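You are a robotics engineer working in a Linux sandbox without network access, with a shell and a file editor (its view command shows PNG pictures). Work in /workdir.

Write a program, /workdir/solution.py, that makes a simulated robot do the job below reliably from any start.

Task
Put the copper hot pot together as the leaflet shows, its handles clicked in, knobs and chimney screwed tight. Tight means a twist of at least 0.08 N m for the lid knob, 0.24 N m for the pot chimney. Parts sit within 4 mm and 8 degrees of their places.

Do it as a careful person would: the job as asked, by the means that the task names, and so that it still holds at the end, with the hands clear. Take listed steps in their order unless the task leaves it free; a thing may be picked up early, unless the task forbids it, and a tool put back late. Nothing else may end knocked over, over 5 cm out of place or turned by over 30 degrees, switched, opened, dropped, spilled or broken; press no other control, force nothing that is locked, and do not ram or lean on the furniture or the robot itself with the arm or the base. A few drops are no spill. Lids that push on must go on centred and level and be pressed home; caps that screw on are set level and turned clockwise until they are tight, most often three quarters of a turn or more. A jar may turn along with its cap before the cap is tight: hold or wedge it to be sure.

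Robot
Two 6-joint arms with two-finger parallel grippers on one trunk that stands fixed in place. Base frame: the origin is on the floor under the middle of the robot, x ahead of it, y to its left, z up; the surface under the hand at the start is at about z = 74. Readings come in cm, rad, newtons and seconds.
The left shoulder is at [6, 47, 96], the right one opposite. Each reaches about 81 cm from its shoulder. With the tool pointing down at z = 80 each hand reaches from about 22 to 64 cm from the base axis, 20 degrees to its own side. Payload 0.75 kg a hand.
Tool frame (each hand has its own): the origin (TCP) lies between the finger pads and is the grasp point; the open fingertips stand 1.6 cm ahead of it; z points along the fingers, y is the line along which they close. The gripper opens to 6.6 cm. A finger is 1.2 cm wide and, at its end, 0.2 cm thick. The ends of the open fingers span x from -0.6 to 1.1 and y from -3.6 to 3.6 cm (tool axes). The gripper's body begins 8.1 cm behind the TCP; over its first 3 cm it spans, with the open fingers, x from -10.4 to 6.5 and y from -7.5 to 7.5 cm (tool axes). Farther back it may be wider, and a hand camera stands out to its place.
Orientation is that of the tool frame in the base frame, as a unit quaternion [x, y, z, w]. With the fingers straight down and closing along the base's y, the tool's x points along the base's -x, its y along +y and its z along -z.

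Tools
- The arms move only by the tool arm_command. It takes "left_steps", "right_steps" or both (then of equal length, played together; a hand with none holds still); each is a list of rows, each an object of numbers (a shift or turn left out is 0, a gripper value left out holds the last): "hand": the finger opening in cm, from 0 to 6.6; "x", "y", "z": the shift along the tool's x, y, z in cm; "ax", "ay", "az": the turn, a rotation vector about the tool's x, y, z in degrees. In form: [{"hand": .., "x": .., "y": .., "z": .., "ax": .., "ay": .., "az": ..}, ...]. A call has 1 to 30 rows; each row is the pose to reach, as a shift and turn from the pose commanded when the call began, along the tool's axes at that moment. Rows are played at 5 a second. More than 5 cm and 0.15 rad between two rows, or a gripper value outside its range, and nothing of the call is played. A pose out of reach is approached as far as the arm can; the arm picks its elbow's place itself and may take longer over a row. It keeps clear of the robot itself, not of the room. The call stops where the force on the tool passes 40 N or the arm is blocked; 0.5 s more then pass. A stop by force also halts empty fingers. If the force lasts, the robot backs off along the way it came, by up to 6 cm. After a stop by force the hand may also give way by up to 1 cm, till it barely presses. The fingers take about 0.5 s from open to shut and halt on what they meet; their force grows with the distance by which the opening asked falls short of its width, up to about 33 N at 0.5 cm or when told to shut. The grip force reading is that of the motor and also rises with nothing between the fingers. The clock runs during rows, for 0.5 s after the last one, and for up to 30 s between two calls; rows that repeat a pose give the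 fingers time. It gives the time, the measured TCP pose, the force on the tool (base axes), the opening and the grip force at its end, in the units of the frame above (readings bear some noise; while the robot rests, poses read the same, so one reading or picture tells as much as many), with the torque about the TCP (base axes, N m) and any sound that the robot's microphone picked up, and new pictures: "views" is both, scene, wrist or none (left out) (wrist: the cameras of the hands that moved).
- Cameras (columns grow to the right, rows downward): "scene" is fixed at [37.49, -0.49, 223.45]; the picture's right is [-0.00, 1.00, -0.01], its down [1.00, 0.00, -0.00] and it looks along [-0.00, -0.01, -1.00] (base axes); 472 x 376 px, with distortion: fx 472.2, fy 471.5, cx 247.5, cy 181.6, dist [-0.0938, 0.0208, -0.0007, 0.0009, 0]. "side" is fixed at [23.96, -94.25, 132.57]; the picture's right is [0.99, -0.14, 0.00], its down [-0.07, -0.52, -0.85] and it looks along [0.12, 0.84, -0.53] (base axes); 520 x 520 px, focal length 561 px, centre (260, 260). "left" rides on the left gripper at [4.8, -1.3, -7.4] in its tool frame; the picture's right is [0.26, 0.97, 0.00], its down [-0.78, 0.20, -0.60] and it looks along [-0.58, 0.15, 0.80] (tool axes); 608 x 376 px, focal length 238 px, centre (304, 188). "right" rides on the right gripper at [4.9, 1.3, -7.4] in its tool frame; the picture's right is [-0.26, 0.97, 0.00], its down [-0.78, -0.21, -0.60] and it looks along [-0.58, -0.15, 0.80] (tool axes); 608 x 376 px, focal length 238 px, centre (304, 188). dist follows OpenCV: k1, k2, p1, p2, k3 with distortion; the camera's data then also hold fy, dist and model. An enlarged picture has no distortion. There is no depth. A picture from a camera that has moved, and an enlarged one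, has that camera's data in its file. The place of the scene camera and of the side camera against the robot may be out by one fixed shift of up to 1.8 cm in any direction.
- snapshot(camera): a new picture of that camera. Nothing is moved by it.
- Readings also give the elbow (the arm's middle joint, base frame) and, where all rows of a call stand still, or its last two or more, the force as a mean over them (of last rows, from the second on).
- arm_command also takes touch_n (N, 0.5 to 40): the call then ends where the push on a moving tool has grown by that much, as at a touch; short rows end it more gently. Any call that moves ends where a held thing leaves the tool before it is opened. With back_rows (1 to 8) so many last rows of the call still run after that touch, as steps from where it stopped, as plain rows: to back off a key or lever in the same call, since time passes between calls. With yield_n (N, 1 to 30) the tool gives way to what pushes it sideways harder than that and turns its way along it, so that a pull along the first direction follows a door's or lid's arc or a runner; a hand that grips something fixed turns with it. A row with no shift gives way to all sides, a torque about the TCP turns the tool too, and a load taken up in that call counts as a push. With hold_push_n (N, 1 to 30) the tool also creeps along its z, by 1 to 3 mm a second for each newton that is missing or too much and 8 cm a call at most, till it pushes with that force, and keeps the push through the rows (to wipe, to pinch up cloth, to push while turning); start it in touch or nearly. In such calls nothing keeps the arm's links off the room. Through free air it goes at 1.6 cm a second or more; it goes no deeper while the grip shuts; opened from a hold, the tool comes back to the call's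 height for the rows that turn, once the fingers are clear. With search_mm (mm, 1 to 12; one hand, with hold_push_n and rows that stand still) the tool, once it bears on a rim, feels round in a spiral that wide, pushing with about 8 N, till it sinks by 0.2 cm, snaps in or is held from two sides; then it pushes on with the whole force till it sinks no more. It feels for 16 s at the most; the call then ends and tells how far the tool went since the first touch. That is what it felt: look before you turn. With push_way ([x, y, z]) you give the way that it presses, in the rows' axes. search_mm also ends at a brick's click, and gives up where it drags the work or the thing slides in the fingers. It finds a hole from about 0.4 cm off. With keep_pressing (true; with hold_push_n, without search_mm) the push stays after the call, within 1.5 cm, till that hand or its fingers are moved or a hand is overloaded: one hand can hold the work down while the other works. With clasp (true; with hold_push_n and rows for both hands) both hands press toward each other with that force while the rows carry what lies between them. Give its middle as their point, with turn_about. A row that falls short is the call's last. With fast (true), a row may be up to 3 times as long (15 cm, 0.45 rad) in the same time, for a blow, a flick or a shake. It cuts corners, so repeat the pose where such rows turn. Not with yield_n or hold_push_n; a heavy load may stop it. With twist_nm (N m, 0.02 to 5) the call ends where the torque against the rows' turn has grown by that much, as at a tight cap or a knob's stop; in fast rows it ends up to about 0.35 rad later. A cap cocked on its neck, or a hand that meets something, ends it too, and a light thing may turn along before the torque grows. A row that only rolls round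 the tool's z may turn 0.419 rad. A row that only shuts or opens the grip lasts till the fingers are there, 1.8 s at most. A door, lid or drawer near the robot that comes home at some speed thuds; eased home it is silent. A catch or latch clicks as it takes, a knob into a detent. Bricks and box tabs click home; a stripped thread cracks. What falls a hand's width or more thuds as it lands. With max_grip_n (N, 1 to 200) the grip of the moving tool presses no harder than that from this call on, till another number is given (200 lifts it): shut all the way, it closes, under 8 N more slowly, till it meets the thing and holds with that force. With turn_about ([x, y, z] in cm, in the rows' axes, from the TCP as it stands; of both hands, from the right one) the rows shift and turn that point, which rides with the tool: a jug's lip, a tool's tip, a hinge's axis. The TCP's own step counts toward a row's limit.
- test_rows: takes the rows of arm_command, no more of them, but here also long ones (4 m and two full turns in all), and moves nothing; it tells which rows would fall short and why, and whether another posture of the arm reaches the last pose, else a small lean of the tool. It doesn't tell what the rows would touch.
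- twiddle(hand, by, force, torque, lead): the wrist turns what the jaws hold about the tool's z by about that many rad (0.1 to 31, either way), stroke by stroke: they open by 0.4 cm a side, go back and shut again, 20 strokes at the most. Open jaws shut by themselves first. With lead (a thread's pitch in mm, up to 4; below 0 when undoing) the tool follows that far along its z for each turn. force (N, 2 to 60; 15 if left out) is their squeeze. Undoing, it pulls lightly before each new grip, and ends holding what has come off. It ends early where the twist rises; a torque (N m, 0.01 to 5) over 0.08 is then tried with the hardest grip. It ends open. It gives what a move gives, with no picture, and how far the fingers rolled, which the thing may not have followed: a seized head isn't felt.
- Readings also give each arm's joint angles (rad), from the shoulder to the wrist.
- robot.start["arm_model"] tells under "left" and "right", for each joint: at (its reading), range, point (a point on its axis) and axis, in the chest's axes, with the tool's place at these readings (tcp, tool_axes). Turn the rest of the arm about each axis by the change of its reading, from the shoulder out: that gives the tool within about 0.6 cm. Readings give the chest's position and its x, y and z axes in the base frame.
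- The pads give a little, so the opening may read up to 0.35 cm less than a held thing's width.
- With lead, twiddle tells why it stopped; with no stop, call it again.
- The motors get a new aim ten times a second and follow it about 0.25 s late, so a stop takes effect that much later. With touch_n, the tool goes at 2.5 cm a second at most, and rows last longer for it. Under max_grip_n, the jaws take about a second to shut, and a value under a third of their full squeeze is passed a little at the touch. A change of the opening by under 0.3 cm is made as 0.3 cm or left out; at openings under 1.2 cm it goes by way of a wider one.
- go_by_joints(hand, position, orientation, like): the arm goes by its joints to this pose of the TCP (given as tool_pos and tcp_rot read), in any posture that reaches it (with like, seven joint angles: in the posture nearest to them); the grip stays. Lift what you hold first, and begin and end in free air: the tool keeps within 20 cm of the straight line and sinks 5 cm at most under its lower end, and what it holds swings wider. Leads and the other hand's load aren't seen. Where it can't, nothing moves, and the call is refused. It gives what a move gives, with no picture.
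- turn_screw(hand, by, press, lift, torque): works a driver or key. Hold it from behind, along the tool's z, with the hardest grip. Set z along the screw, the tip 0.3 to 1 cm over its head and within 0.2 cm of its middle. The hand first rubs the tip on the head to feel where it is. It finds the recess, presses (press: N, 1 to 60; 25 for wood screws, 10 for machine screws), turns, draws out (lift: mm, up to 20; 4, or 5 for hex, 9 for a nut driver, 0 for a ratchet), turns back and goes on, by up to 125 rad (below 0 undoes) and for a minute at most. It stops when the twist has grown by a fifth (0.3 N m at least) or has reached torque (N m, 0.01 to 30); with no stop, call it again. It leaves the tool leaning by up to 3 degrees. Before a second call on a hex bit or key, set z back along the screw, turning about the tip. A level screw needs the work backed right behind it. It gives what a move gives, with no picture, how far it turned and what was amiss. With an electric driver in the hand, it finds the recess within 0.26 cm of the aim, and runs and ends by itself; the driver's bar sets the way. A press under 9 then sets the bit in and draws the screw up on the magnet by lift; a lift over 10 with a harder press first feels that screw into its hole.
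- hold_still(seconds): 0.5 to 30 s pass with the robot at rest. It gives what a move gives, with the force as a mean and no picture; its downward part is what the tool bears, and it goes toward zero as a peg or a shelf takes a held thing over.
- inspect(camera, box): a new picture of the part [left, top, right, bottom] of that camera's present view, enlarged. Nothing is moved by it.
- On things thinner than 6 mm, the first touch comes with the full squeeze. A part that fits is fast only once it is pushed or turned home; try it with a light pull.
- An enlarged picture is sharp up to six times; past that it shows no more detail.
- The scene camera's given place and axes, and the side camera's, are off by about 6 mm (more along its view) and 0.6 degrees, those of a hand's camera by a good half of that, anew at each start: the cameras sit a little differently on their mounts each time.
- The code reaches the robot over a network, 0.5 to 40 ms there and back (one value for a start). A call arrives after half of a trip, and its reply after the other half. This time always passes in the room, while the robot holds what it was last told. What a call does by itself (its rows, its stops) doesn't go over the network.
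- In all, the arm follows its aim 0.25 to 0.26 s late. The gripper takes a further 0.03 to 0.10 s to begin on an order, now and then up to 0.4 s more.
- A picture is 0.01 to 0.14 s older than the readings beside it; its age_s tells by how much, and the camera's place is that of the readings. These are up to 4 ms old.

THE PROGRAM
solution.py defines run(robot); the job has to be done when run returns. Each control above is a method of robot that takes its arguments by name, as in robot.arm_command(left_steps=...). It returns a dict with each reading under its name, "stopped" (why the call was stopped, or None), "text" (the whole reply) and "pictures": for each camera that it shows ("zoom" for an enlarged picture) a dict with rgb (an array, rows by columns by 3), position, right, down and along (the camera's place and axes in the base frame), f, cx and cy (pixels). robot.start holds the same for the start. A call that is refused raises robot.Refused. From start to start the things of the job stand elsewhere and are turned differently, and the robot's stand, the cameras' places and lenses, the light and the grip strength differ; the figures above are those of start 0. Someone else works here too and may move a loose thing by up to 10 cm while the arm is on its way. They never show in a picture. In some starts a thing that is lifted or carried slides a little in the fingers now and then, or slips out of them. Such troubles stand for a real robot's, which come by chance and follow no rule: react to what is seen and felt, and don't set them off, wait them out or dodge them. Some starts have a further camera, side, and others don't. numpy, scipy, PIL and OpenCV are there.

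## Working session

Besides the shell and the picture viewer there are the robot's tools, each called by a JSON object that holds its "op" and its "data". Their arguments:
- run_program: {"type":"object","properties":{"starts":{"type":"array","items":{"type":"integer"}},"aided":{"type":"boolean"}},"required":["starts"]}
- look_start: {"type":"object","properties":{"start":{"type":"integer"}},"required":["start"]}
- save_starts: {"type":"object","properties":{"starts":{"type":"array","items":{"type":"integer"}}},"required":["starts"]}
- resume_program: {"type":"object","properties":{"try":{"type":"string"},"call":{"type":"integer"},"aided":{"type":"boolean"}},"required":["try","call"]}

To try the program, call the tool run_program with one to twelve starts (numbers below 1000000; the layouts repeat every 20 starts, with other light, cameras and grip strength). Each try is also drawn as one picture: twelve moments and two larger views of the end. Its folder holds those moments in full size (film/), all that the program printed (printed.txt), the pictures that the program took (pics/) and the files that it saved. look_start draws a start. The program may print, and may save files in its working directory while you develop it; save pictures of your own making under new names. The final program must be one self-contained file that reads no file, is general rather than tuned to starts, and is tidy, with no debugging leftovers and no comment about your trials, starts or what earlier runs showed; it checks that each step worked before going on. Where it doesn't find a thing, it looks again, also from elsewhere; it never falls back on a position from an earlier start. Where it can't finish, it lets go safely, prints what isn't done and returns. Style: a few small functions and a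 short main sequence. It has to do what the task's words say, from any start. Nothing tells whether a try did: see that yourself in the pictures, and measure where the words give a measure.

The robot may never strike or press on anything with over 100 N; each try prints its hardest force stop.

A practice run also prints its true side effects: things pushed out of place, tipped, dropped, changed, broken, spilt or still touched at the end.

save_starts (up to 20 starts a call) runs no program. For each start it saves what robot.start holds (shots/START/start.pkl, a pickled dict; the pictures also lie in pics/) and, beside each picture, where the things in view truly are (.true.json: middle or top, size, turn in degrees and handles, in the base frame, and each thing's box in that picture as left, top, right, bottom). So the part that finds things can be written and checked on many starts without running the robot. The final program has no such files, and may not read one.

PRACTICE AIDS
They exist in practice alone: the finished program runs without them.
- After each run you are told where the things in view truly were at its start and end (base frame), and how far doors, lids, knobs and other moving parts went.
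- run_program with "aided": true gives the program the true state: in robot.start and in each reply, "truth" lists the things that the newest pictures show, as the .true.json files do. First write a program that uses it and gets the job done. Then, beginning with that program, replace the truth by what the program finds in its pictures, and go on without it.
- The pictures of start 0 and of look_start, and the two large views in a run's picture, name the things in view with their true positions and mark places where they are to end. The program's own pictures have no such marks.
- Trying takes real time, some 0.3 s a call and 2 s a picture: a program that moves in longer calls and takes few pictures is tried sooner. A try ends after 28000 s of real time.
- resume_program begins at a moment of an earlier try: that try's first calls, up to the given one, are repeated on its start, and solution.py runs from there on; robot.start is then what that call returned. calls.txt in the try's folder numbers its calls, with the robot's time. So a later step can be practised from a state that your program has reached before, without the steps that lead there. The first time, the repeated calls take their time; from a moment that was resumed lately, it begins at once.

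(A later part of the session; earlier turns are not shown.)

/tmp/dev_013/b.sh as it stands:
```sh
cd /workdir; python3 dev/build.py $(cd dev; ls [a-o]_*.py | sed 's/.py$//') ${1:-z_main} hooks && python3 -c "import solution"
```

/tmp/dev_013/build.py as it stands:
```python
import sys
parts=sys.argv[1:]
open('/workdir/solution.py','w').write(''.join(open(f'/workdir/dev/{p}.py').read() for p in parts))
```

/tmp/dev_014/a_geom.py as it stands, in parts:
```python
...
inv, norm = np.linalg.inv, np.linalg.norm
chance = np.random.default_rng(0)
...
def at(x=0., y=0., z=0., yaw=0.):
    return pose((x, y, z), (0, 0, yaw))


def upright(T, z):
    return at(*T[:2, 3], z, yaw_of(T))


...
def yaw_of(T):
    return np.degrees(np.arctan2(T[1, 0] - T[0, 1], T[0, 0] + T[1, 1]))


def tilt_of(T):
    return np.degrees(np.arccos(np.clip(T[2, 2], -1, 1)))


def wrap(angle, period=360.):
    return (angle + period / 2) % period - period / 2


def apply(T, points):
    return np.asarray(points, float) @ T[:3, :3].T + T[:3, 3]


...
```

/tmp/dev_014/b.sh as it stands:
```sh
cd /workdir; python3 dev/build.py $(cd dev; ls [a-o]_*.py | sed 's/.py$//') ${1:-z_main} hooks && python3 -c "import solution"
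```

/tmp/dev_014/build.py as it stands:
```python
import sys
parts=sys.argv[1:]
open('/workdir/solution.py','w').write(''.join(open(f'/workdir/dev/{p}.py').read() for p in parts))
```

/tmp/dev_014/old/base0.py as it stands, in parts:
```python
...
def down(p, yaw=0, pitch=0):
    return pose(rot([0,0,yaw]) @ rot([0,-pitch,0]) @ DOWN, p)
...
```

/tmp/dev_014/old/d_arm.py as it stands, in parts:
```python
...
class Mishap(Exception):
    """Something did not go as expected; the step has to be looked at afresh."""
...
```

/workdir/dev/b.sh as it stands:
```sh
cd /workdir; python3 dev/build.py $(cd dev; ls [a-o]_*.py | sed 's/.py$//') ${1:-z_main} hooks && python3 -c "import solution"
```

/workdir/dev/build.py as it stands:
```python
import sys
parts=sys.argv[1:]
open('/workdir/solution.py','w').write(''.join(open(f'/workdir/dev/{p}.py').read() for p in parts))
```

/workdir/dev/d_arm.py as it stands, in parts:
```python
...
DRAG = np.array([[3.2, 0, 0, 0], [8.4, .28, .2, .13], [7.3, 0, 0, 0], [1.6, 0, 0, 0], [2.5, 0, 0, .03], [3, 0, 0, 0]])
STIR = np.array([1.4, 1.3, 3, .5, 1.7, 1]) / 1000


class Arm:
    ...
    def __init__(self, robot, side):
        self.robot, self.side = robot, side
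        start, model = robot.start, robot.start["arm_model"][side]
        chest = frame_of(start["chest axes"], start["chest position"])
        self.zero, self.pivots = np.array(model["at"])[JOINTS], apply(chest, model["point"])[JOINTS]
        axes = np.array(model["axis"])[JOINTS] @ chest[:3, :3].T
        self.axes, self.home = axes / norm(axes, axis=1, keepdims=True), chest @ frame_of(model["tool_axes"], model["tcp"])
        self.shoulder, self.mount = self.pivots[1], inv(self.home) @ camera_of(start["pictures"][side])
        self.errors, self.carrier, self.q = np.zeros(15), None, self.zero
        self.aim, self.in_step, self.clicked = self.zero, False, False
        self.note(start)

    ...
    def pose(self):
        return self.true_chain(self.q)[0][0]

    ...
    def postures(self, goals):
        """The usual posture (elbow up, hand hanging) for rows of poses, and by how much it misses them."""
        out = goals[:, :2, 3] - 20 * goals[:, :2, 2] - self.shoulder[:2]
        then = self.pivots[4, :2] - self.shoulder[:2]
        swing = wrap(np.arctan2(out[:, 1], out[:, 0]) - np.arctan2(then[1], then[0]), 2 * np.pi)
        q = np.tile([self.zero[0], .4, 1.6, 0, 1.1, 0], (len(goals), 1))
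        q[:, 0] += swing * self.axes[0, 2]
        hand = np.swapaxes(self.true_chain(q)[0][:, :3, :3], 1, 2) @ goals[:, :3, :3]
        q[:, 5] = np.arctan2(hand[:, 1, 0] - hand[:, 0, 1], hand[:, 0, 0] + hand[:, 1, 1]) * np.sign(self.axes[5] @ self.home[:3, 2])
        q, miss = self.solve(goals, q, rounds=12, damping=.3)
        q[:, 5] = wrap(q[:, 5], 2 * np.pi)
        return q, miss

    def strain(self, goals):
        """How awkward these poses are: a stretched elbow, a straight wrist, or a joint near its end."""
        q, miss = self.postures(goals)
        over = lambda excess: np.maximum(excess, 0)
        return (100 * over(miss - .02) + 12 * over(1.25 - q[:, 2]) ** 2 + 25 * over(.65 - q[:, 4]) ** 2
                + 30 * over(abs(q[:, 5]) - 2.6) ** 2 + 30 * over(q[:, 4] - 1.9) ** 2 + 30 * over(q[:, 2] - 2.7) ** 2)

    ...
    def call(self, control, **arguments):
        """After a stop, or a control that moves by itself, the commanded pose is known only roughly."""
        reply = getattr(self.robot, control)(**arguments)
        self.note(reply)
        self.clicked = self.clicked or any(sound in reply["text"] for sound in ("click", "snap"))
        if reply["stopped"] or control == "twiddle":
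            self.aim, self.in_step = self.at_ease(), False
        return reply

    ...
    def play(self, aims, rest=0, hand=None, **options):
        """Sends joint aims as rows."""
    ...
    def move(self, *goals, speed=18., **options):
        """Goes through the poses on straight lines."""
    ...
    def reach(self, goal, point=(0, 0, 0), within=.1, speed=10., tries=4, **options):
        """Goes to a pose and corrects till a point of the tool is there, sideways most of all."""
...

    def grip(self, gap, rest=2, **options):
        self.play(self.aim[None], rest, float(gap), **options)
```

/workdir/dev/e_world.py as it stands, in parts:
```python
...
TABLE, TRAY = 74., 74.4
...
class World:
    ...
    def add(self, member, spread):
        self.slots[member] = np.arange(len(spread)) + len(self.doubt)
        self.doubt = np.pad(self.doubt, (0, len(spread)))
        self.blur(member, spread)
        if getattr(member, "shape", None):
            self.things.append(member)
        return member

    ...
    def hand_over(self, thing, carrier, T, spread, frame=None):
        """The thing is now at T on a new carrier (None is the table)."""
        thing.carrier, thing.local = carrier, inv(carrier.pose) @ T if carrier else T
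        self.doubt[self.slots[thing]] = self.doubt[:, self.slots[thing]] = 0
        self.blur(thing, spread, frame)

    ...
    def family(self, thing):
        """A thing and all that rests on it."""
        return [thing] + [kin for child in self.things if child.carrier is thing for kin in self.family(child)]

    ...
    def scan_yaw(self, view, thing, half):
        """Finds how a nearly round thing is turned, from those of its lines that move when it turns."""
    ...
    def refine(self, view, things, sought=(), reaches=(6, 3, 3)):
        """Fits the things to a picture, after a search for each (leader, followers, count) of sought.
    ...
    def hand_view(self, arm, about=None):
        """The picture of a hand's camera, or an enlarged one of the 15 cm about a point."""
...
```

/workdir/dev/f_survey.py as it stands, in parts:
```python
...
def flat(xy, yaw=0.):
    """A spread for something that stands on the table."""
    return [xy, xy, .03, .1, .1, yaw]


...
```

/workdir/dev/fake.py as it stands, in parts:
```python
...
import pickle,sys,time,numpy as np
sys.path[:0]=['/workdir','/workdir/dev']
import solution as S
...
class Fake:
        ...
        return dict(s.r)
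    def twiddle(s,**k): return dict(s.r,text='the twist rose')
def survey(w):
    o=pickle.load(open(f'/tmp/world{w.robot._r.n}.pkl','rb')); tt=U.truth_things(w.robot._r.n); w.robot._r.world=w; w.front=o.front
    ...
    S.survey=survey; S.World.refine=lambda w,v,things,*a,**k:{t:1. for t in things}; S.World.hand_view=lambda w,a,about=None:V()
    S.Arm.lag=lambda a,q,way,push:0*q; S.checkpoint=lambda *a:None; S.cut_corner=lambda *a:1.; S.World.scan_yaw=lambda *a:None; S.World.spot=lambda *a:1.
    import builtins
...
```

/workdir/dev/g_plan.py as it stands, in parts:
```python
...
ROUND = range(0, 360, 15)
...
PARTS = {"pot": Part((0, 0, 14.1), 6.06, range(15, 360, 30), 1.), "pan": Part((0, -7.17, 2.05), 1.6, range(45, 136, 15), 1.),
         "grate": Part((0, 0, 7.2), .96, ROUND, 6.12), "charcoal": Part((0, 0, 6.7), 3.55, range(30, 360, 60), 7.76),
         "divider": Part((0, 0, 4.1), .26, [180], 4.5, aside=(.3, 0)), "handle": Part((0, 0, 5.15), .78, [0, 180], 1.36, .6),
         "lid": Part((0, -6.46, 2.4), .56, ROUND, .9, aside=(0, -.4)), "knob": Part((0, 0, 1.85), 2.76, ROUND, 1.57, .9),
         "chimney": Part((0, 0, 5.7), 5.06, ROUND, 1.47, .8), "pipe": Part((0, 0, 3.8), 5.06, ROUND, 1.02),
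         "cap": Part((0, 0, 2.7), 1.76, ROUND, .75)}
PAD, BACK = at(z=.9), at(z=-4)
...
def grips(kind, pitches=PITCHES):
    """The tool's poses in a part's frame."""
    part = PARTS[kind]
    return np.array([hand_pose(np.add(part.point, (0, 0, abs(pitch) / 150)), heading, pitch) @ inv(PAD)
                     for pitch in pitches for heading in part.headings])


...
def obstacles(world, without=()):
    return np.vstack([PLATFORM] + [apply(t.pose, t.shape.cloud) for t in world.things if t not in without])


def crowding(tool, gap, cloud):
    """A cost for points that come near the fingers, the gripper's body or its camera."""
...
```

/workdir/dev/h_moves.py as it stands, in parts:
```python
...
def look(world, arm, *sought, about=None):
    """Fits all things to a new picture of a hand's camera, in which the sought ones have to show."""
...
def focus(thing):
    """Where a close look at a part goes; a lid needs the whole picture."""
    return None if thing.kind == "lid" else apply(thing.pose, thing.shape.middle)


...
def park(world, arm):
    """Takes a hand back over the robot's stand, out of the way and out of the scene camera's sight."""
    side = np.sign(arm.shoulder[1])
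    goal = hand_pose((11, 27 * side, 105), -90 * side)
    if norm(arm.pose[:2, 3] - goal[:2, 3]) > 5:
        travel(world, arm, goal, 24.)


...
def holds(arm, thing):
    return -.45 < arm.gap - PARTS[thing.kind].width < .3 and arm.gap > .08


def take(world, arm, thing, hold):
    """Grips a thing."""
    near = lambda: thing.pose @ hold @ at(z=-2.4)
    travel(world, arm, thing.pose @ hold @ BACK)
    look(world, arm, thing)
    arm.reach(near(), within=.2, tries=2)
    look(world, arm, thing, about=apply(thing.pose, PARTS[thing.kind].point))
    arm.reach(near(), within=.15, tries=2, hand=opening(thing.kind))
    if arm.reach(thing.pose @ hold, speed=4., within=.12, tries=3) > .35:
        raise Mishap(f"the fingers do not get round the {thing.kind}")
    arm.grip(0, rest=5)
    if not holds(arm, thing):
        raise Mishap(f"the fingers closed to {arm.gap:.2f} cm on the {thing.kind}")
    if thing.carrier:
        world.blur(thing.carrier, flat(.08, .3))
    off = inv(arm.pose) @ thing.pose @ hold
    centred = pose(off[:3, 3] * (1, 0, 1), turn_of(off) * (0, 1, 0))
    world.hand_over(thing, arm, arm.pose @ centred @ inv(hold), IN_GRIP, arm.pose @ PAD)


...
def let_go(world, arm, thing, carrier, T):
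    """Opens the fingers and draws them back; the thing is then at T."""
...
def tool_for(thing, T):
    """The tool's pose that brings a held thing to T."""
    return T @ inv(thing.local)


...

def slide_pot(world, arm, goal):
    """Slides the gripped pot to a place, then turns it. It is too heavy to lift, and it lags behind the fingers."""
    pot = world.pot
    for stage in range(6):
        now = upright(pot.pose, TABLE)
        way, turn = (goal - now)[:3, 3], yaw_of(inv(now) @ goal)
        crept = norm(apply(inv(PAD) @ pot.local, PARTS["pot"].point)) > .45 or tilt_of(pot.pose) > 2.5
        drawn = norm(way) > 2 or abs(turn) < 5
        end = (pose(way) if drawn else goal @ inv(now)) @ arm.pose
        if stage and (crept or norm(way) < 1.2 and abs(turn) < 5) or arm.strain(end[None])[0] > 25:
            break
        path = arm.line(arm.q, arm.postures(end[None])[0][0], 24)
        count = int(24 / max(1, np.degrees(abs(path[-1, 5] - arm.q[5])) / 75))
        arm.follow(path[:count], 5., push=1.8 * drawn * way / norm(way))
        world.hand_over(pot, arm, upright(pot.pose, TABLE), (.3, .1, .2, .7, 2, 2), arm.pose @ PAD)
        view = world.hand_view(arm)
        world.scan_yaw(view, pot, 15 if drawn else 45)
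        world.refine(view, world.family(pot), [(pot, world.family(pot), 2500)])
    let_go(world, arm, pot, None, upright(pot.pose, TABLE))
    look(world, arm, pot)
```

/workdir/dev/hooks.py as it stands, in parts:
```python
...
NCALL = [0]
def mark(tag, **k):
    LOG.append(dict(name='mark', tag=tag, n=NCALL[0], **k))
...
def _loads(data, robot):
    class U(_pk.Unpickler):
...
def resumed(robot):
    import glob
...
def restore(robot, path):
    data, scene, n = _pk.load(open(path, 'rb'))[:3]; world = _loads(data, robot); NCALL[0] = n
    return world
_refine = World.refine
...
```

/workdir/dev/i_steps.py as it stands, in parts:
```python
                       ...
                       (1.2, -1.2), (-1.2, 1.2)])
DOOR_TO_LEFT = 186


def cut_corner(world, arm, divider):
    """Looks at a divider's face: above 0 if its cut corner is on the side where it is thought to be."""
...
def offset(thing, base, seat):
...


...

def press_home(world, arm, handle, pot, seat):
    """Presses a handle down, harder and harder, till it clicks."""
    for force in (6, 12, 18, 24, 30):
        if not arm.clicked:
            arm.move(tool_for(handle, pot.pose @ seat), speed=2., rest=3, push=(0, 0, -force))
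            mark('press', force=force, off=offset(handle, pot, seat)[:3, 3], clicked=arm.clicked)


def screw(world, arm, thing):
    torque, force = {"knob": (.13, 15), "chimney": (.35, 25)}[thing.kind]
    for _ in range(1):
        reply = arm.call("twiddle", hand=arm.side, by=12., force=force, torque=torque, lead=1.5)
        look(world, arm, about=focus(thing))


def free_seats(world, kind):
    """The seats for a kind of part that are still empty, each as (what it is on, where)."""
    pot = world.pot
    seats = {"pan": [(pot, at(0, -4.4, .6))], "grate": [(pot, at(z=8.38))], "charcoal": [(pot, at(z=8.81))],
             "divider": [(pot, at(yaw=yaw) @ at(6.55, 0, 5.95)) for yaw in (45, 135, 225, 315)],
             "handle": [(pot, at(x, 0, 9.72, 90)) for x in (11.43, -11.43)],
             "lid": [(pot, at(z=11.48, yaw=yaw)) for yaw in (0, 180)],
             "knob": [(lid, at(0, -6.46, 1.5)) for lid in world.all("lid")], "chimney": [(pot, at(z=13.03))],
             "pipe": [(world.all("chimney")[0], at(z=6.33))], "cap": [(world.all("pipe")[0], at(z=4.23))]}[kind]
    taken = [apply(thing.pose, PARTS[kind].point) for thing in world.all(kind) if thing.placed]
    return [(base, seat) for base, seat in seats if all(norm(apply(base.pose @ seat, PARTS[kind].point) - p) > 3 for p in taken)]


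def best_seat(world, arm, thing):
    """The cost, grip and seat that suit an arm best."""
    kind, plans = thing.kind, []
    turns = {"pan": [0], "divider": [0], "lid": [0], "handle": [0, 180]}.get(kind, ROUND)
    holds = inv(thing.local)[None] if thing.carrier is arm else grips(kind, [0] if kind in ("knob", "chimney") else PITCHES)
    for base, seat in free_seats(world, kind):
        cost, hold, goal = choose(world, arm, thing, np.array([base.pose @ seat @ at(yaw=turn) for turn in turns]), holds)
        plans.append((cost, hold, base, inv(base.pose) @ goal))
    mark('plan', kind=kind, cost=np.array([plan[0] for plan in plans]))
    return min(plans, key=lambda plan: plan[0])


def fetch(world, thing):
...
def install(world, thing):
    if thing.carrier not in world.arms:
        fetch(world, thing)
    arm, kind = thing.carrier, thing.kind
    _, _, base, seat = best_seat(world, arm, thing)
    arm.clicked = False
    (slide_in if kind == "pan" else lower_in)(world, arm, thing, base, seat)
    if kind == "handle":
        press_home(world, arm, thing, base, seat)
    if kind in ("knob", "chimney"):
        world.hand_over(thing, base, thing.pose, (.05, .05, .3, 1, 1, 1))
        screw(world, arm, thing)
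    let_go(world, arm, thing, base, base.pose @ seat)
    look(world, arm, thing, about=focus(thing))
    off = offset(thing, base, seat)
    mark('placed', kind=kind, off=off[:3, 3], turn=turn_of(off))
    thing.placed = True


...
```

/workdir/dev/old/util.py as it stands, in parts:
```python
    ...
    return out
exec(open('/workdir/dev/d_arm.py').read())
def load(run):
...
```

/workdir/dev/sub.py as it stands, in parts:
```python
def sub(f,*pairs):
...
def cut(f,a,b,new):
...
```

{"op": "resume_program", "data": {"try": "017_start4", "call": 565, "aided": true}}

```text
start 4: the program ran to its end; ended at 984 s after 88 calls; force stops 0; side effects: hotpot base is still touched; picture: runs/019_start4/film.png
truly, at the start (base frame, cm): copper hot pot middle [44.5, -3.0, 81.2], turned -90.0 degrees; ash pan middle [27.1, 22.7, 76.0], turned -13.0 degrees; fire grate middle [34.3, -26.3, 78.5], turned -94.0 degrees; charcoal stick middle [33.7, -35.3, 78.1], turned -94.0 degrees; broth divider middle [30.9, -47.2, 76.9], turned -94.0 degrees; broth divider middle [34.8, -47.5, 76.9], turned -94.0 degrees; broth divider middle [38.8, -47.8, 76.9], turned -94.0 degrees; broth divider middle [42.8, -48.0, 76.9], turned -94.0 degrees; half lid middle [37.1, 23.5, 75.9], turned -92.0 degrees; half lid middle [49.9, 23.0, 75.9], turned -92.0 degrees; draught pipe middle [55.6, -28.7, 76.9], turned -94.0 degrees; damper cap middle [52.0, -38.5, 76.1], turned -94.0 degrees; loop handle middle [42.4, 40.3, 77.3], turned -92.0 degrees; loop handle middle [51.4, 40.0, 77.3], turned -92.0 degrees; lid knob middle [27.4, 41.0, 75.7], turned -92.0 degrees; lid knob middle [33.4, 40.7, 75.7], turned -92.0 degrees
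truly, at the end (base frame, cm): copper hot pot middle [29.7, -4.8, 81.2], turned 34.0 degrees; ash pan middle [32.3, -8.6, 76.2], turned 34.0 degrees; fire grate middle [29.7, -4.8, 86.6], turned 109.0 degrees; charcoal stick middle [29.8, -4.8, 86.7], turned 109.0 degrees; half lid middle [32.6, -9.0, 87.0], turned 34.0 degrees; half lid middle [26.9, -0.5, 87.0], turned -147.0 degrees; draught pipe middle [55.6, -28.7, 76.9], turned -94.0 degrees; damper cap middle [52.0, -38.5, 76.1], turned -94.0 degrees; loop handle middle [39.2, 1.6, 86.5], turned -146.0 degrees; loop handle middle [20.3, -11.2, 86.5], turned 34.0 degrees; lid knob middle [26.2, 0.6, 88.5], turned -73.0 degrees; lid knob middle [33.4, 40.7, 75.7], turned -92.0 degrees; pot chimney middle [44.7, -28.0, 78.1], turned -94.0 degrees; green draining tray middle [39.9, 27.9, 74.7], turned -92.0 degrees; green draining tray middle [45.0, -38.0, 74.9], turned -94.0 degrees; hot pot leaflet middle [76.1, 3.8, 87.3], turned -87.0 degrees
10.4 (28.9, 1.4, 87.2, -85.0, 0) (-159.0, 0) 22.0 []
 0.95 lag 11 Tz 0.14 gap 2.66/10.1 (28.9, 1.4, 87.2, -85.0, 0) (-159.0, 0) 22.0 []
 0.91 lag 15 Tz 0.18 gap 2.68/9.9 (28.9, 1.4, 87.2, -85.0, 0) (-159.0, 0) 22.0 []
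 0.81 lag 7 Tz 0.17 gap 2.66/9.8 (28.9, 1.4, 87.2, -85.0, 0) (-159.0, 0) 22.0 []
 0.51 lag 14 Tz 0.22 gap 2.51/9.9 (29.0, 1.2, 87.2, -84.0, 0) (-158.0, 0) 22.0 []
force 17
 0.99 lag 17 Tz 0.21 gap 2.60/15.5 (28.9, 1.4, 87.3, -85.0, 1) (-159.0, 1) 22.0 []
 0.94 lag 4 Tz 0.15 gap 2.57/15.0 (28.9, 1.4, 87.3, -85.0, 0) (-159.0, 0) 22.0 []
 0.91 lag 7 Tz 0.11 gap 2.55/16.9 (28.9, 1.4, 87.3, -85.0, 0) (-159.0, 0) 22.0 []
 0.82 lag 16 Tz 0.15 gap 2.53/15.7 (28.9, 1.4, 87.3, -85.0, 0) (-159.0, 0) 22.0 []
 0.51 lag 8 Tz 0.06 gap 2.55/16.3 (28.9, 1.3, 87.3, -84.0, 1) (-159.0, 1) 22.0 []
force 24
 0.98 lag 12 Tz 0.10 gap 2.53/19.5 (28.9, 1.4, 87.2, -85.0, 1) (-159.0, 0) 22.0 []
 0.95 lag 9 Tz 0.05 gap 2.53/19.2 (28.9, 1.4, 87.2, -85.0, 0) (-159.0, 0) 22.0 []
 0.91 lag 15 Tz 0.17 gap 2.51/18.5 (28.9, 1.4, 87.2, -85.0, 1) (-159.0, 1) 22.0 []
 0.81 lag 12 Tz 0.17 gap 2.51/18.8 (28.9, 1.4, 87.3, -85.0, 0) (-159.0, 0) 22.0 []
 0.52 lag 18 Tz 0.25 gap 2.51/18.6 (29.0, 1.3, 87.3, -85.0, 1) (-159.0, 1) 22.0 []
force 200
 0.99 lag 17 Tz 0.16 gap 2.51/32.4 (28.9, 1.4, 87.3, -85.0, 1) (-159.0, 1) 22.0 []
 0.96 lag 22 Tz 0.26 gap 2.49/33.4 (28.9, 1.4, 87.3, -85.0, 1) (-159.0, 1) 22.0 []
 0.92 lag 21 Tz 0.28 gap 2.49/32.9 (28.9, 1.4, 87.3, -85.0, 1) (-159.0, 1) 22.0 []
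 0.83 lag 28 Tz 0.31 gap 2.46/33.0 (28.9, 1.4, 87.3, -85.0, 0) (-159.0, 0) 22.0 []
 0.52 lag 24 Tz 0.37 gap 2.46/33.4 (28.9, 1.4, 87.3, -85.0, 2) (-159.0, 2) 22.0 []
grip 5.98 20.4 (31.2, -4.7, 74.0, 22.0, 0)
lift 0 turned 60 dz 0.13 [ 2.1  7.9 -2.9] Tz -0.17 gap 5.39 (29.3, -4.5, 73.9, 41.0, 1) tcp [31.46 -4.38]
on.py", line 1481, in run
    arm.follow(path, 5., push=(0, 0, lift_))
    ~~~~~~~~~~^^^^^^^^^^^^^^^^^^^^^^^^^^^^^^
  File "solution.py", line 1555, in _logged_follow
    return _follow(arm, path, speed, *a, **k)
  File "solution.py", line 508, in follow
    return self.play(np.array([np.interp(times, rows, a) for a in aims.T]).T, rest, **options)
           ~~~~~~~~~^^^^^^^^^^^^^^^^^^^^^^^^^^^^^^^^^^^^^^^^^^^^^^^^^^^^^^^^^^^^^^^^^^^^^^^^^^
  File "solution.py", line 497, in play
    raise Mishap(f"the {self.side} arm stopped: {reply['stopped']}")
<run_path>.Mishap: the right arm stopped: stopped in row 5 (right hand): the held thing left the tool; the commanded pose is now the measured one
```

```bash
cd /workdir; cat runs/019_start4/printed.txt | cut -c1-150
```

```text
sign -1.0
 0.00 lag 1 Tz 0.05 gap 2.73/6.9 (28.6, 1.4, 87.5, 18.0, 2) (-156.0, 2) 23.0 []
 -2.79 lag 6 Tz 0.07 gap 2.73/6.5 (28.8, 1.3, 87.4, -143.0, 0) (-159.0, 0) 23.0 []
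 0.01 lag 6 Tz 0.02 gap 2.71/8.8 (28.7, 1.5, 87.4, 57.0, 3) (-157.0, 2) 23.0 []
 -2.79 lag 6 Tz 0.05 gap 2.71/8.1 (28.8, 1.3, 87.4, -103.0, 1) (-158.0, 1) 23.0 []
 0.00 lag 3 Tz 0.00 gap 2.68/8.7 (28.6, 1.5, 87.4, 99.0, 3) (-156.0, 3) 23.0 []
 -2.79 lag 6 Tz 0.08 gap 2.68/8.5 (28.8, 1.3, 87.3, -60.0, 1) (-159.0, 1) 23.0 []
 0.01 lag 6 Tz 0.11 gap 2.57/9.1 (28.8, 1.3, 87.3, -85.0, 2) (-159.0, 1) 23.0 []
force 8
 0.98 lag 14 Tz 0.15 gap 2.68/8.6 (28.8, 1.4, 87.3, -85.0, 1) (-159.0, 1) 23.0 []
 0.95 lag 12 Tz 0.17 gap 2.68/8.3 (28.8, 1.4, 87.3, -85.0, 1) (-159.0, 1) 23.0 []
 0.92 lag 17 Tz 0.21 gap 2.68/8.4 (28.9, 1.4, 87.2, -85.0, 1) (-159.0, 1) 23.0 []
 0.81 lag 11 Tz 0.13 gap 2.68/8.8 (28.9, 1.3, 87.2, -84.0, 0) (-159.0, 0) 22.0 []
 0.51 lag 12 Tz 0.18 gap 2.64/6.6 (29.0, 1.3, 87.2, -84.0, 0) (-158.0, 0) 22.0 []
force 12
 0.98 lag 13 Tz 0.12 gap 2.66/10.4 (28.9, 1.4, 87.2, -85.0, 0) (-159.0, 0) 22.0 []
 0.95 lag 11 Tz 0.14 gap 2.66/10.1 (28.9, 1.4, 87.2, -85.0, 0) (-159.0, 0) 22.0 []
 0.91 lag 15 Tz 0.18 gap 2.68/9.9 (28.9, 1.4, 87.2, -85.0, 0) (-159.0, 0) 22.0 []
 0.81 lag 7 Tz 0.17 gap 2.66/9.8 (28.9, 1.4, 87.2, -85.0, 0) (-159.0, 0) 22.0 []
 0.51 lag 14 Tz 0.22 gap 2.51/9.9 (29.0, 1.2, 87.2, -84.0, 0) (-158.0, 0) 22.0 []
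force 17
 0.99 lag 17 Tz 0.21 gap 2.60/15.5 (28.9, 1.4, 87.3, -85.0, 1) (-159.0, 1) 22.0 []
 0.94 lag 4 Tz 0.15 gap 2.57/15.0 (28.9, 1.4, 87.3, -85.0, 0) (-159.0, 0) 22.0 []
 0.91 lag 7 Tz 0.11 gap 2.55/16.9 (28.9, 1.4, 87.3, -85.0, 0) (-159.0, 0) 22.0 []
 0.82 lag 16 Tz 0.15 gap 2.53/15.7 (28.9, 1.4, 87.3, -85.0, 0) (-159.0, 0) 22.0 []
 0.51 lag 8 Tz 0.06 gap 2.55/16.3 (28.9, 1.3, 87.3, -84.0, 1) (-159.0, 1) 22.0 []
force 24
 0.98 lag 12 Tz 0.10 gap 2.53/19.5 (28.9, 1.4, 87.2, -85.0, 1) (-159.0, 0) 22.0 []
 0.95 lag 9 Tz 0.05 gap 2.53/19.2 (28.9, 1.4, 87.2, -85.0, 0) (-159.0, 0) 22.0 []
 0.91 lag 15 Tz 0.17 gap 2.51/18.5 (28.9, 1.4, 87.2, -85.0, 1) (-159.0, 1) 22.0 []
 0.81 lag 12 Tz 0.17 gap 2.51/18.8 (28.9, 1.4, 87.3, -85.0, 0) (-159.0, 0) 22.0 []
 0.52 lag 18 Tz 0.25 gap 2.51/18.6 (29.0, 1.3, 87.3, -85.0, 1) (-159.0, 1) 22.0 []
force 200
 0.99 lag 17 Tz 0.16 gap 2.51/32.4 (28.9, 1.4, 87.3, -85.0, 1) (-159.0, 1) 22.0 []
 0.96 lag 22 Tz 0.26 gap 2.49/33.4 (28.9, 1.4, 87.3, -85.0, 1) (-159.0, 1) 22.0 []
 0.92 lag 21 Tz 0.28 gap 2.49/32.9 (28.9, 1.4, 87.3, -85.0, 1) (-159.0, 1) 22.0 []
 0.83 lag 28 Tz 0.31 gap 2.46/33.0 (28.9, 1.4, 87.3, -85.0, 0) (-159.0, 0) 22.0 []
 0.52 lag 24 Tz 0.37 gap 2.46/33.4 (28.9, 1.4, 87.3, -85.0, 2) (-159.0, 2) 22.0 []
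grip 5.98 20.4 (31.2, -4.7, 74.0, 22.0, 0)
lift 0 turned 60 dz 0.13 [ 2.1  7.9 -2.9] Tz -0.17 gap 5.39 (29.3, -4.5, 73.9, 41.0, 1) tcp [31.46 -4.38]
on.py", line 1481, in run
    arm.follow(path, 5., push=(0, 0, lift_))
    ~~~~~~~~~~^^^^^^^^^^^^^^^^^^^^^^^^^^^^^^
  File "solution.py", line 1555, in _logged_follow
    return _follow(arm, path, speed, *a, **k)
  File "solution.py", line 508, in follow
    return self.play(np.array([np.interp(times, rows, a) for a in aims.T]).T, rest, **options)
           ~~~~~~~~~^^^^^^^^^^^^^^^^^^^^^^^^^^^^^^^^^^^^^^^^^^^^^^^^^^^^^^^^^^^^^^^^^^^^^^^^^^
  File "solution.py", line 497, in play
    raise Mishap(f"the {self.side} arm stopped: {reply['stopped']}")
<run_path>.Mishap: the right arm stopped: stopped in row 5 (right hand): the held thing left the tool; the commanded pose is now the measured one
```

```bash
cd /workdir
cat > dev/z_p2.py <<'E'


def tr(robot, name):
    t = [t for t in robot.last.get('truth') or [] if name in t['name']][0]
    return np.array([*t['centre'][:2], t['foot_top_z'][0], t['yaw'], t['tilt']])


def run(robot):
    world = resumed(robot)
    pot = world.pot
    park(world, world.left)
    arm = world.right
    arm.grip(6.6, max_grip_n=21.)
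    holds_ = grips('pot', [0])
    for way, (lift_, wig) in zip((1, -1, 1, -1, 1, -1), ((3, 0), (7, 0), (11, 0), (0, 1.5), (4, 1.2), (7, 0))):
        q = arm.postures(pot.pose @ holds_)[0]
        cloud = obstacles(world, [pot])
        hold = holds_[np.argmin([abs(a) + 3 * crowding(pot.pose @ h, 6.6, cloud) for a, h in zip(q[:, 5], holds_)])]
        take(world, arm, pot, hold)
        P0 = tr(robot, 'copper'); T0 = arm.pose
        print('lift', lift_, 'wig', wig, 'grip', arm.gap, robot.last['right_finger_force'], P0)
        try:
            if lift_:
                arm.move(at(z=.15) @ T0, speed=2., push=(0, 0, lift_))
                print('  dz %.2f' % (arm.pose[2, 3] - T0[2, 3]), arm.force)
            for k in range(4):
                spin = lambda a: at(*T0[:3, 3], a * way) @ inv(at(*T0[:3, 3])) @ T0
                if wig:
                    arm.move(spin(20 * k + 10) @ at(y=wig), speed=5., rest=0, push=np.add((0, 0, lift_), 1.8 * spin(20 * k)[:3, 1]))
                    arm.move(spin(20 * k + 20) @ at(y=-wig), speed=5., rest=0, push=np.add((0, 0, lift_), -1.8 * spin(20 * k)[:3, 1]))
                else:
                    arm.move(at(z=arm.pose[2, 3] - T0[2, 3] + .1) @ spin(20 * k + 20), speed=5., push=(0, 0, lift_))
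                P = tr(robot, 'copper') - P0
                print('  turned %.0f pot %.0f' % (yaw_of(arm.pose @ inv(T0)), wrap(P[3])), 'tool', arm.pose[:3, 3] - T0[:3, 3], 'pot', P[[0, 1, 2, 4]], arm.force, 'Tz', arm.torque[2], 'gap', arm.gap)
                if arm.gap < 5.8: break
        except Mishap as m:
            print(str(m)[:90])
        let_go(world, arm, pot, None, upright(pot.pose, TABLE))
        P = tr(robot, 'copper')
        world.hand_over(pot, None, at(P[0] + .4, P[1] + .1, TABLE, P[3]), flat(.3, 1))
        look(world, arm, pot)
E
bash dev/b.sh z_p2
```

```text
(no output)
```

{"op": "resume_program", "data": {"try": "017_start4", "call": 565, "aided": true}}

```text
start 4: the program ran to its end; ended at 1005 s after 122 calls; force stops 0; side effects: none; picture: runs/020_start4/film.png
truly, at the start (base frame, cm): copper hot pot middle [44.5, -3.0, 81.2], turned -90.0 degrees; ash pan middle [27.1, 22.7, 76.0], turned -13.0 degrees; fire grate middle [34.3, -26.3, 78.5], turned -94.0 degrees; charcoal stick middle [33.7, -35.3, 78.1], turned -94.0 degrees; broth divider middle [30.9, -47.2, 76.9], turned -94.0 degrees; broth divider middle [34.8, -47.5, 76.9], turned -94.0 degrees; broth divider middle [38.8, -47.8, 76.9], turned -94.0 degrees; broth divider middle [42.8, -48.0, 76.9], turned -94.0 degrees; half lid middle [37.1, 23.5, 75.9], turned -92.0 degrees; half lid middle [49.9, 23.0, 75.9], turned -92.0 degrees; draught pipe middle [55.6, -28.7, 76.9], turned -94.0 degrees; damper cap middle [52.0, -38.5, 76.1], turned -94.0 degrees; loop handle middle [42.4, 40.3, 77.3], turned -92.0 degrees; loop handle middle [51.4, 40.0, 77.3], turned -92.0 degrees; lid knob middle [27.4, 41.0, 75.7], turned -92.0 degrees;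 lid knob middle [33.4, 40.7, 75.7], turned -92.0 degrees
truly, at the end (base frame, cm): copper hot pot middle [33.2, -4.2, 81.2], turned 38.0 degrees; ash pan middle [36.4, -8.3, 76.2], turned 38.0 degrees; fire grate middle [33.2, -4.2, 86.6], turned 115.0 degrees; charcoal stick middle [33.2, -4.1, 86.7], turned 118.0 degrees; half lid middle [36.3, -8.1, 87.0], turned 38.0 degrees; half lid middle [30.2, -0.3, 87.0], turned -142.0 degrees; draught pipe middle [55.6, -28.7, 76.9], turned -94.0 degrees; damper cap middle [52.0, -38.5, 76.1], turned -94.0 degrees; loop handle middle [42.3, 2.7, 86.5], turned -142.0 degrees; loop handle middle [24.2, -11.2, 86.5], turned 38.0 degrees; lid knob middle [29.3, 0.8, 88.8], turned -165.0 degrees; lid knob middle [33.4, 40.7, 75.7], turned -92.0 degrees; pot chimney middle [44.7, -28.0, 78.1], turned -94.0 degrees; green draining tray middle [39.9, 27.9, 74.7], turned -92.0 degrees; green draining tray middle [45.0, -38.0, 74.9], turned -94.0 degrees
-12.] Tz -0.66 gap 6.05
  turned 39 pot 22 tool [ 0.38 -0.16  0.22] pot [0.1 0.  0.  0. ] [  2.8   2.8 -11.9] Tz -0.21 gap 6.14
  turned 60 pot 29 tool [0.69 0.13 0.54] pot [-0.7  0.   0.   0. ] [ 2.5  0.6 -7.3] Tz -0.06 gap 5.52
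lift 7 wig 0 grip 5.98 20.1 [30.5 -4.7 74.  52.   0. ]
  dz -0.01 [ -1.5  -1.2 -20.3]
  turned -18 pot -13 tool [ 0.04 -0.    0.08] pot [0. 0. 0. 0.] [  3.1   5.1 -12.3] Tz 0.53 gap 6.07
  turned -39 pot -22 tool [-0.23  0.06  0.23] pot [0.2 0.  0.  0. ] [  1.7   5.3 -11.4] Tz 0.24 gap 6.07
  turned -59 pot -26 tool [-0.81  0.72  0.57] pot [0.6 0.1 0.  0. ] [-10.1  -2.7  -0.3] Tz 0.07 gap 5.32
lift 11 wig 0 grip 5.98 19.3 [31.1 -4.6 74.  26.   0. ]
  dz 0.04 [ -1.6  -1.7 -20.6]
  turned 18 pot 14 tool [ 0.24 -0.04  0.21] pot [ 0.3 -0.1  0.   0. ] [  0.3   1.9 -13. ] Tz -0.61 gap 6.05
  turned 38 pot 29 tool [ 0.22 -0.04  0.5 ] pot [0.3 0.  0.  0. ] [  6.6   8.9 -12.3] Tz -0.46 gap 6.14
  turned 59 pot 37 tool [ 0.48 -0.25  0.85] pot [0.8 0.5 0.  0. ] [ 5.9  2.7 -9.5] Tz -0.29 gap 5.98
the right arm stopped: stopped in row 5 (right hand): the held thing left the tool; the co
lift 0 wig 1.5 grip 5.98 19.9 [32.1 -3.9 74.  66.   0. ]
  turned -20 pot -20 tool [ 0.48 -0.66  0.24] pot [ 0.4 -0.5 -0.2  2. ] [ 6.2 25.9 -1. ] Tz 0.11 gap 5.98
  turned -40 pot -39 tool [ 0.6  -1.1   0.24] pot [ 0.5 -0.9 -0.2  2. ] [ 9.5 25.3 -3.2] Tz 0.04 gap 6.01
  turned -61 pot -60 tool [ 0.35 -1.57  0.12] pot [ 0.3 -1.4 -0.1  1. ] [14.1 23.5 -4.2] Tz 0.13 gap 5.98
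  turned -80 pot -80 tool [-0.02 -1.5   0.14] pot [ 0.  -1.4 -0.1  1. ] [16.2 22.6 -4. ] Tz 0.06 gap 5.98
lift 4 wig 1.2 grip 5.98 19.8 [ 32.2  -5.2  74.  -14.    0. ]
  dz 0.09 [ -6.   -9.3 -20.2]
  turned 20 pot 19 tool [0.81 0.44 0.22] pot [ 0.7  0.4 -0.1  1. ] [-19.9 -19.8  -0.9] Tz -0.01 gap 5.98
  turned 40 pot 39 tool [0.77 0.61 0.24] pot [ 0.7  0.7 -0.1  0. ] [-17.7 -21.5  -0.6] Tz -0.01 gap 5.96
  turned 59 pot 59 tool [0.74 0.71 0.22] pot [ 0.7  0.8 -0.1  0. ] [-17.1 -25.6  -1.4] Tz -0.04 gap 5.98
  turned 79 pot 79 tool [0.51 0.63 0.24] pot [ 0.5  0.8 -0.1  0. ] [-12.7 -26.5  -1.2] Tz -0.12 gap 5.96
lift 7 wig 0 grip 5.98 20.0 [32.7 -4.4 74.  65.   0. ]
  dz 0.01 [  1.1   4.8 -16.9]
  turned -17 pot -14 tool [-0.01  0.06  0.16] pot [0. 0. 0. 0.] [ 5.6  8.8 -8.3] Tz 0.69 gap 6.05
  turned -39 pot -23 tool [-0.31  0.09  0.23] pot [0.1 0.  0.  0. ] [ 5.9 12.1 -9.7] Tz 0.17 gap 6.07
  turned -59 pot -27 tool [-0.81  0.56  0.51] pot [0.5 0.2 0.  0. ] [-12.9  -8.9  -3.6] Tz 0.07 gap 5.52
```

```bash
cd /workdir; head -c 3000 runs/020_start4/printed.txt | cut -c1-150
```

```text
lift 3 wig 0 grip 5.98 20.4 [31.2 -4.7 74.  23.   0. ]
  dz 0.02 [ -5.1  -6.9 -19.4]
  turned 17 pot 13 tool [ 0.09 -0.12  0.1 ] pot [ 0.2 -0.1  0.   0. ] [  0.   1. -12.] Tz -0.66 gap 6.05
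  turned 39 pot 22 tool [ 0.38 -0.16  0.22] pot [0.1 0.  0.  0. ] [  2.8   2.8 -11.9] Tz -0.21 gap 6.14
  turned 60 pot 29 tool [0.69 0.13 0.54] pot [-0.7  0.   0.   0. ] [ 2.5  0.6 -7.3] Tz -0.06 gap 5.52
lift 7 wig 0 grip 5.98 20.1 [30.5 -4.7 74.  52.   0. ]
  dz -0.01 [ -1.5  -1.2 -20.3]
  turned -18 pot -13 tool [ 0.04 -0.    0.08] pot [0. 0. 0. 0.] [  3.1   5.1 -12.3] Tz 0.53 gap 6.07
  turned -39 pot -22 tool [-0.23  0.06  0.23] pot [0.2 0.  0.  0. ] [  1.7   5.3 -11.4] Tz 0.24 gap 6.07
  turned -59 pot -26 tool [-0.81  0.72  0.57] pot [0.6 0.1 0.  0. ] [-10.1  -2.7  -0.3] Tz 0.07 gap 5.32
lift 11 wig 0 grip 5.98 19.3 [31.1 -4.6 74.  26.   0. ]
  dz 0.04 [ -1.6  -1.7 -20.6]
  turned 18 pot 14 tool [ 0.24 -0.04  0.21] pot [ 0.3 -0.1  0.   0. ] [  0.3   1.9 -13. ] Tz -0.61 gap 6.05
  turned 38 pot 29 tool [ 0.22 -0.04  0.5 ] pot [0.3 0.  0.  0. ] [  6.6   8.9 -12.3] Tz -0.46 gap 6.14
  turned 59 pot 37 tool [ 0.48 -0.25  0.85] pot [0.8 0.5 0.  0. ] [ 5.9  2.7 -9.5] Tz -0.29 gap 5.98
the right arm stopped: stopped in row 5 (right hand): the held thing left the tool; the co
lift 0 wig 1.5 grip 5.98 19.9 [32.1 -3.9 74.  66.   0. ]
  turned -20 pot -20 tool [ 0.48 -0.66  0.24] pot [ 0.4 -0.5 -0.2  2. ] [ 6.2 25.9 -1. ] Tz 0.11 gap 5.98
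  turned -40 pot -39 tool [ 0.6  -1.1   0.24] pot [ 0.5 -0.9 -0.2  2. ] [ 9.5 25.3 -3.2] Tz 0.04 gap 6.01
  turned -61 pot -60 tool [ 0.35 -1.57  0.12] pot [ 0.3 -1.4 -0.1  1. ] [14.1 23.5 -4.2] Tz 0.13 gap 5.98
  turned -80 pot -80 tool [-0.02 -1.5   0.14] pot [ 0.  -1.4 -0.1  1. ] [16.2 22.6 -4. ] Tz 0.06 gap 5.98
lift 4 wig 1.2 grip 5.98 19.8 [ 32.2  -5.2  74.  -14.    0. ]
  dz 0.09 [ -6.   -9.3 -20.2]
  turned 20 pot 19 tool [0.81 0.44 0.22] pot [ 0.7  0.4 -0.1  1. ] [-19.9 -19.8  -0.9] Tz -0.01 gap 5.98
  turned 40 pot 39 tool [0.77 0.61 0.24] pot [ 0.7  0.7 -0.1  0. ] [-17.7 -21.5  -0.6] Tz -0.01 gap 5.96
  turned 59 pot 59 tool [0.74 0.71 0.22] pot [ 0.7  0.8 -0.1  0. ] [-17.1 -25.6  -1.4] Tz -0.04 gap 5.98
  turned 79 pot 79 tool [0.51 0.63 0.24] pot [ 0.5  0.8 -0.1  0. ] [-12.7 -26.5  -1.2] Tz -0.12 gap 5.96
lift 7 wig 0 grip 5.98 20.0 [32.7 -4.4 74.  65.   0. ]
  dz 0.01 [  1.1   4.8 -16.9]
  turned -17 pot -14 tool [-0.01  0.06  0.16] pot [0. 0. 0. 0.] [ 5.6  8.8 -8.3] Tz 0.69 gap 6.05
  turned -39 pot -23 tool [-0.31  0.09  0.23] pot [0.1 0.  0.  0. ] [ 5.9 12.1 -9.7] Tz 0.17 gap 6.07
  turned -59 pot -27 tool [-0.81  0.56  0.51] pot [0.5 0.2 0.  0. ] [-12.9  -8.9  -3.6] Tz 0.07 gap 5.52
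```

```bash
cd /workdir
cp -r dev /tmp/dev_020
python3 - <<'E'
import sys; sys.path.insert(0,'/workdir/dev')
from sub import *
sub('d_arm.py','''        reply = getattr(self.robot, control)(**arguments)
''','''        try:
            reply = getattr(self.robot, control)(**arguments)
        except self.robot.Refused as refusal:
            raise Mishap(f"a move was refused: {refusal}")
''','''"""After a stop, or a control that moves by itself, the commanded pose is known only roughly."""''','"""After a stop the commanded pose is known only roughly."""',
' or control == "twiddle"','',
'''    def grip(self, gap, rest=2, **options):
        self.play(self.aim[None], rest, float(gap), **options)
''','''    def grip(self, gap, rest=2, force=200.):
        self.play(self.aim[None], rest, float(gap), max_grip_n=force)

    def roll(self, to):
        """Turns the wrist alone to an angle (rad, clockwise); gives the torque that it meets there."""
        turn = to * self.clockwise - self.aim[5]
        self.play(self.aim + np.outer(np.linspace(0, turn, int(abs(turn) / .35) + 2)[1:], np.eye(6)[5]), 2)
        return self.torque[2] - ROLL_DRAG
''','''        self.errors, self.carrier, self.q = np.zeros(15), None, self.zero
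''','''        self.clockwise = np.sign(self.axes[5] @ self.home[:3, 2])
        self.errors, self.carrier, self.q = np.zeros(15), None, self.zero
''',' * np.sign(self.axes[5] @ self.home[:3, 2])\n        q, miss',' * self.clockwise\n        q, miss',
'STIR = np.array([1.4, 1.3, 3, .5, 1.7, 1]) / 1000\n','STIR, ROLL_DRAG = np.array([1.4, 1.3, 3, .5, 1.7, 1]) / 1000, .04\n')
sub('hooks.py',"world = _loads(data, robot); NCALL[0] = n","world = _loads(data, robot); NCALL[0] = n\n    for a in world.arms: a.clockwise = np.sign(a.axes[5] @ a.home[:3, 2])")
sub('g_plan.py','2.76, ROUND, 1.57, .9)','2.76, ROUND, 1.3, .3)','ROUND, 1.47, .8)','ROUND, 1.47, .55)')
cut('h_moves.py','def slide_pot(',None,'''def walk_round(arm, turn):
    """Turns the gripped pot. It takes more torque than the fingers have, unless it is pushed to and fro meanwhile."""
    centre, start, count = at(*apply(arm.pose, PAD[:3, 3])), arm.pose, int(abs(turn) / 10) + 2
    for k in range(1, count + 2):
        side, T = (-1) ** k, centre @ at(yaw=turn * min(k / count, 1)) @ inv(centre) @ start
        arm.move(T @ at(y=1.5 * side * (k <= count)), speed=5., rest=2 * (k > count), push=1.8 * side * T[:3, 1])


def slide_pot(world, arm, goal):
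    """Slides the gripped pot to a place, then turns it. It is too heavy to lift, and it lags behind the fingers."""
    pot = world.pot
    for stage in range(7):
        now = upright(pot.pose, TABLE)
        way, turn = (goal - now)[:3, 3], yaw_of(inv(now) @ goal)
        crept = norm(apply(inv(PAD) @ pot.local, PARTS["pot"].point)) > .45 or tilt_of(pot.pose) > 2.5
        drawn = norm(way) > 2 or abs(turn) < 5
        end = (pose(way) if drawn else goal @ inv(now)) @ arm.pose
        aslant = drawn and abs(arm.pose[:3, 1] @ way) < .7 * norm(way)
        if stage and (crept or aslant or norm(way) < 1.2 and abs(turn) < 5) or arm.strain(end[None])[0] > 25:
            break
        if drawn:
            arm.move(end, speed=5., push=1.8 * way / norm(way))
        else:
            walk_round(arm, np.clip(-np.degrees(arm.postures(end[None])[0][0, 5] - arm.q[5]) * arm.clockwise, -95, 95)
                       if abs(turn) > 95 else turn)
        world.hand_over(pot, arm, upright(pot.pose, TABLE), (.3, .1, .2, .7, 2, 2), arm.pose @ PAD)
        view = world.hand_view(arm)
        world.scan_yaw(view, pot, 15 if drawn else 45)
        world.refine(view, world.family(pot), [(pot, world.family(pot), 2500)])
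    let_go(world, arm, pot, None, upright(pot.pose, TABLE))
    look(world, arm, pot)
''')
sub('h_moves.py','''    arm.grip(0, rest=5)
''','''    arm.grip(0, rest=5)
    arm.clicked = False
''')
cut('i_steps.py','def press_home(','def free_seats(','''def press_home(world, arm, handle, pot, seat):
    """Presses a handle down, harder and harder, till it clicks."""
    for force in (6, 12, 18, 24, 30):
        if not arm.clicked:
            arm.move(tool_for(handle, pot.pose @ seat), speed=2., rest=3, push=(0, 0, -force))
            mark('press', force=force, off=offset(handle, pot, seat)[:3, 3], clicked=arm.clicked)
    if not arm.clicked:
        raise Mishap("the handle does not click in")


def tightens(arm, least):
    """Turns on by a few small steps with the full grip; true if that takes well over the least torque."""
    arm.grip(0, rest=5)
    felt = []
    while len(felt) < 8 and max(felt, default=0) < 1.7 * least and (len(felt) < 2 or felt[-1] > .05):
        felt.append(arm.roll(arm.aim[5] * arm.clockwise + .035))
    mark('tight', felt=np.array(felt))
    return max(felt) > least + .04


def screw(world, arm, thing):
    """Runs a part down its thread with a grip so light that it slips at the end, and then tightens it."""
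    part, (least, force) = PARTS[thing.kind], THREADS[thing.kind]
    for _ in range(9):
        arm.grip(part.width + 1, rest=3)
        arm.roll(-2.8)
        look(world, arm, thing, about=focus(thing))
        drift = apply(thing.pose, part.point) - apply(arm.pose, PAD[:3, 3])
        if norm(drift * (1, 1, .5)) > .15:
            arm.reach(pose(drift) @ arm.pose, speed=3., tries=2)
        if tightens(arm, least):
            return
        if not holds(arm, thing):
            raise Mishap(f"the fingers miss the {thing.kind}")
        arm.grip(0, force=force)
        for to in (-.9, .9, 2.8):
            if arm.roll(to) > .01 * force:
                break
    raise Mishap(f"the {thing.kind} does not get tight")


''')
sub('i_steps.py','DOOR_TO_LEFT = 186\n','DOOR_TO_LEFT = 186\n# The least torque (N m) of a tight thread, and the grip (N) with which it is run down.\nTHREADS = {"knob": (.08, 8.), "chimney": (.24, 9.)}\n',
'at(0, -6.46, 1.5))','at(0, -6.46, 1.77))',
'''    arm.clicked = False
    (slide_in''','''    (slide_in''',
'''        world.hand_over(thing, base, thing.pose, (.05, .05, .3, 1, 1, 1))
''','''        world.hand_over(thing, base, base.pose @ seat @ at(z=PARTS[kind].rest / 2), (.05, .05, .2, .5, .5, 1))
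''')
sub('fake.py',"    def twiddle(s,**k): return dict(s.r,text='the twist rose')\n","","S.checkpoint=lambda *a:None;","S.checkpoint=lambda *a:None; S.tightens=lambda a,l:(a.grip(0),S.chance.random()<.3)[1];")
E
bash dev/b.sh && python3 dev/fake.py 0 16
```

```text
0 r:pot/8 l:pan/31 r:gra/0 r:cha/0 r:div/0 r:div/0 r:div/0 r:pot/0 r:div/0 l:han/8 r:pot/0 l:han/0 l:lid/24 r:pot/0 l:lid/8 l:kno/0 Traceback (most recent call last):
  File "/workdir/dev/fake.py", line 54, in <module>
    try: S._run(S.Spy(f))
         ~~~~~~^^^^^^^^^^
  File "/workdir/solution.py", line 1474, in run
    persist(world, install, min((t for t in world.all(kind) if not t.placed), key=lambda t: t.pose[0, 3]))
    ~~~~~~~^^^^^^^^^^^^^^^^^^^^^^^^^^^^^^^^^^^^^^^^^^^^^^^^^^^^^^^^^^^^^^^^^^^^^^^^^^^^^^^^^^^^^^^^^^^^^^^
  File "/workdir/solution.py", line 1445, in persist
    return step(world, thing) if thing else step(world)
           ~~~~^^^^^^^^^^^^^^
  File "/workdir/solution.py", line 1404, in install
    screw(world, arm, thing)
    ~~~~~^^^^^^^^^^^^^^^^^^^
  File "/workdir/solution.py", line 1325, in screw
    arm.roll(-2.8)
    ~~~~~~~~^^^^^^
  File "/workdir/solution.py", line 553, in roll
    self.play(self.aim + np.outer(np.linspace(0, turn, int(abs(turn) / .35) + 2)[1:], np.eye(6)[5]), 2)
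    ~~~~~~~~~^^^^^^^^^^^^^^^^^^^^^^^^^^^^^^^^^^^^^^^^^^^^^^^^^^^^^^^^^^^^^^^^^^^^^^^^^^^^^^^^^^^^^^^^^^
  File "/workdir/solution.py", line 499, in play
    reply = self.call("arm_command", **{self.side + "_steps": rows}, **options)
  File "/workdir/solution.py", line 472, in call
    reply = getattr(self.robot, control)(**arguments)
  File "/workdir/solution.py", line 1496, in f
    r = getattr(s._r, name)(**k); NCALL[0] += 1; s.last = r
  File "/workdir/dev/fake.py", line 24, in arm_command
    assert S.norm(g[:3])<5 and (S.norm(g[3:])<.15 or S.norm(g[:3])<1e-6 and S.norm(g[3:])<.419),g
           ^^^^^^^^^^^^^^^^^^^^^^^^^^^^^^^^^^^^^^^^^^^^^^^^^^^^^^^^^^^^^^^^^^^^^^^^^^^^^^^^^^^^
AssertionError: [ 0.    0.    0.    0.   -0.    0.32]
```

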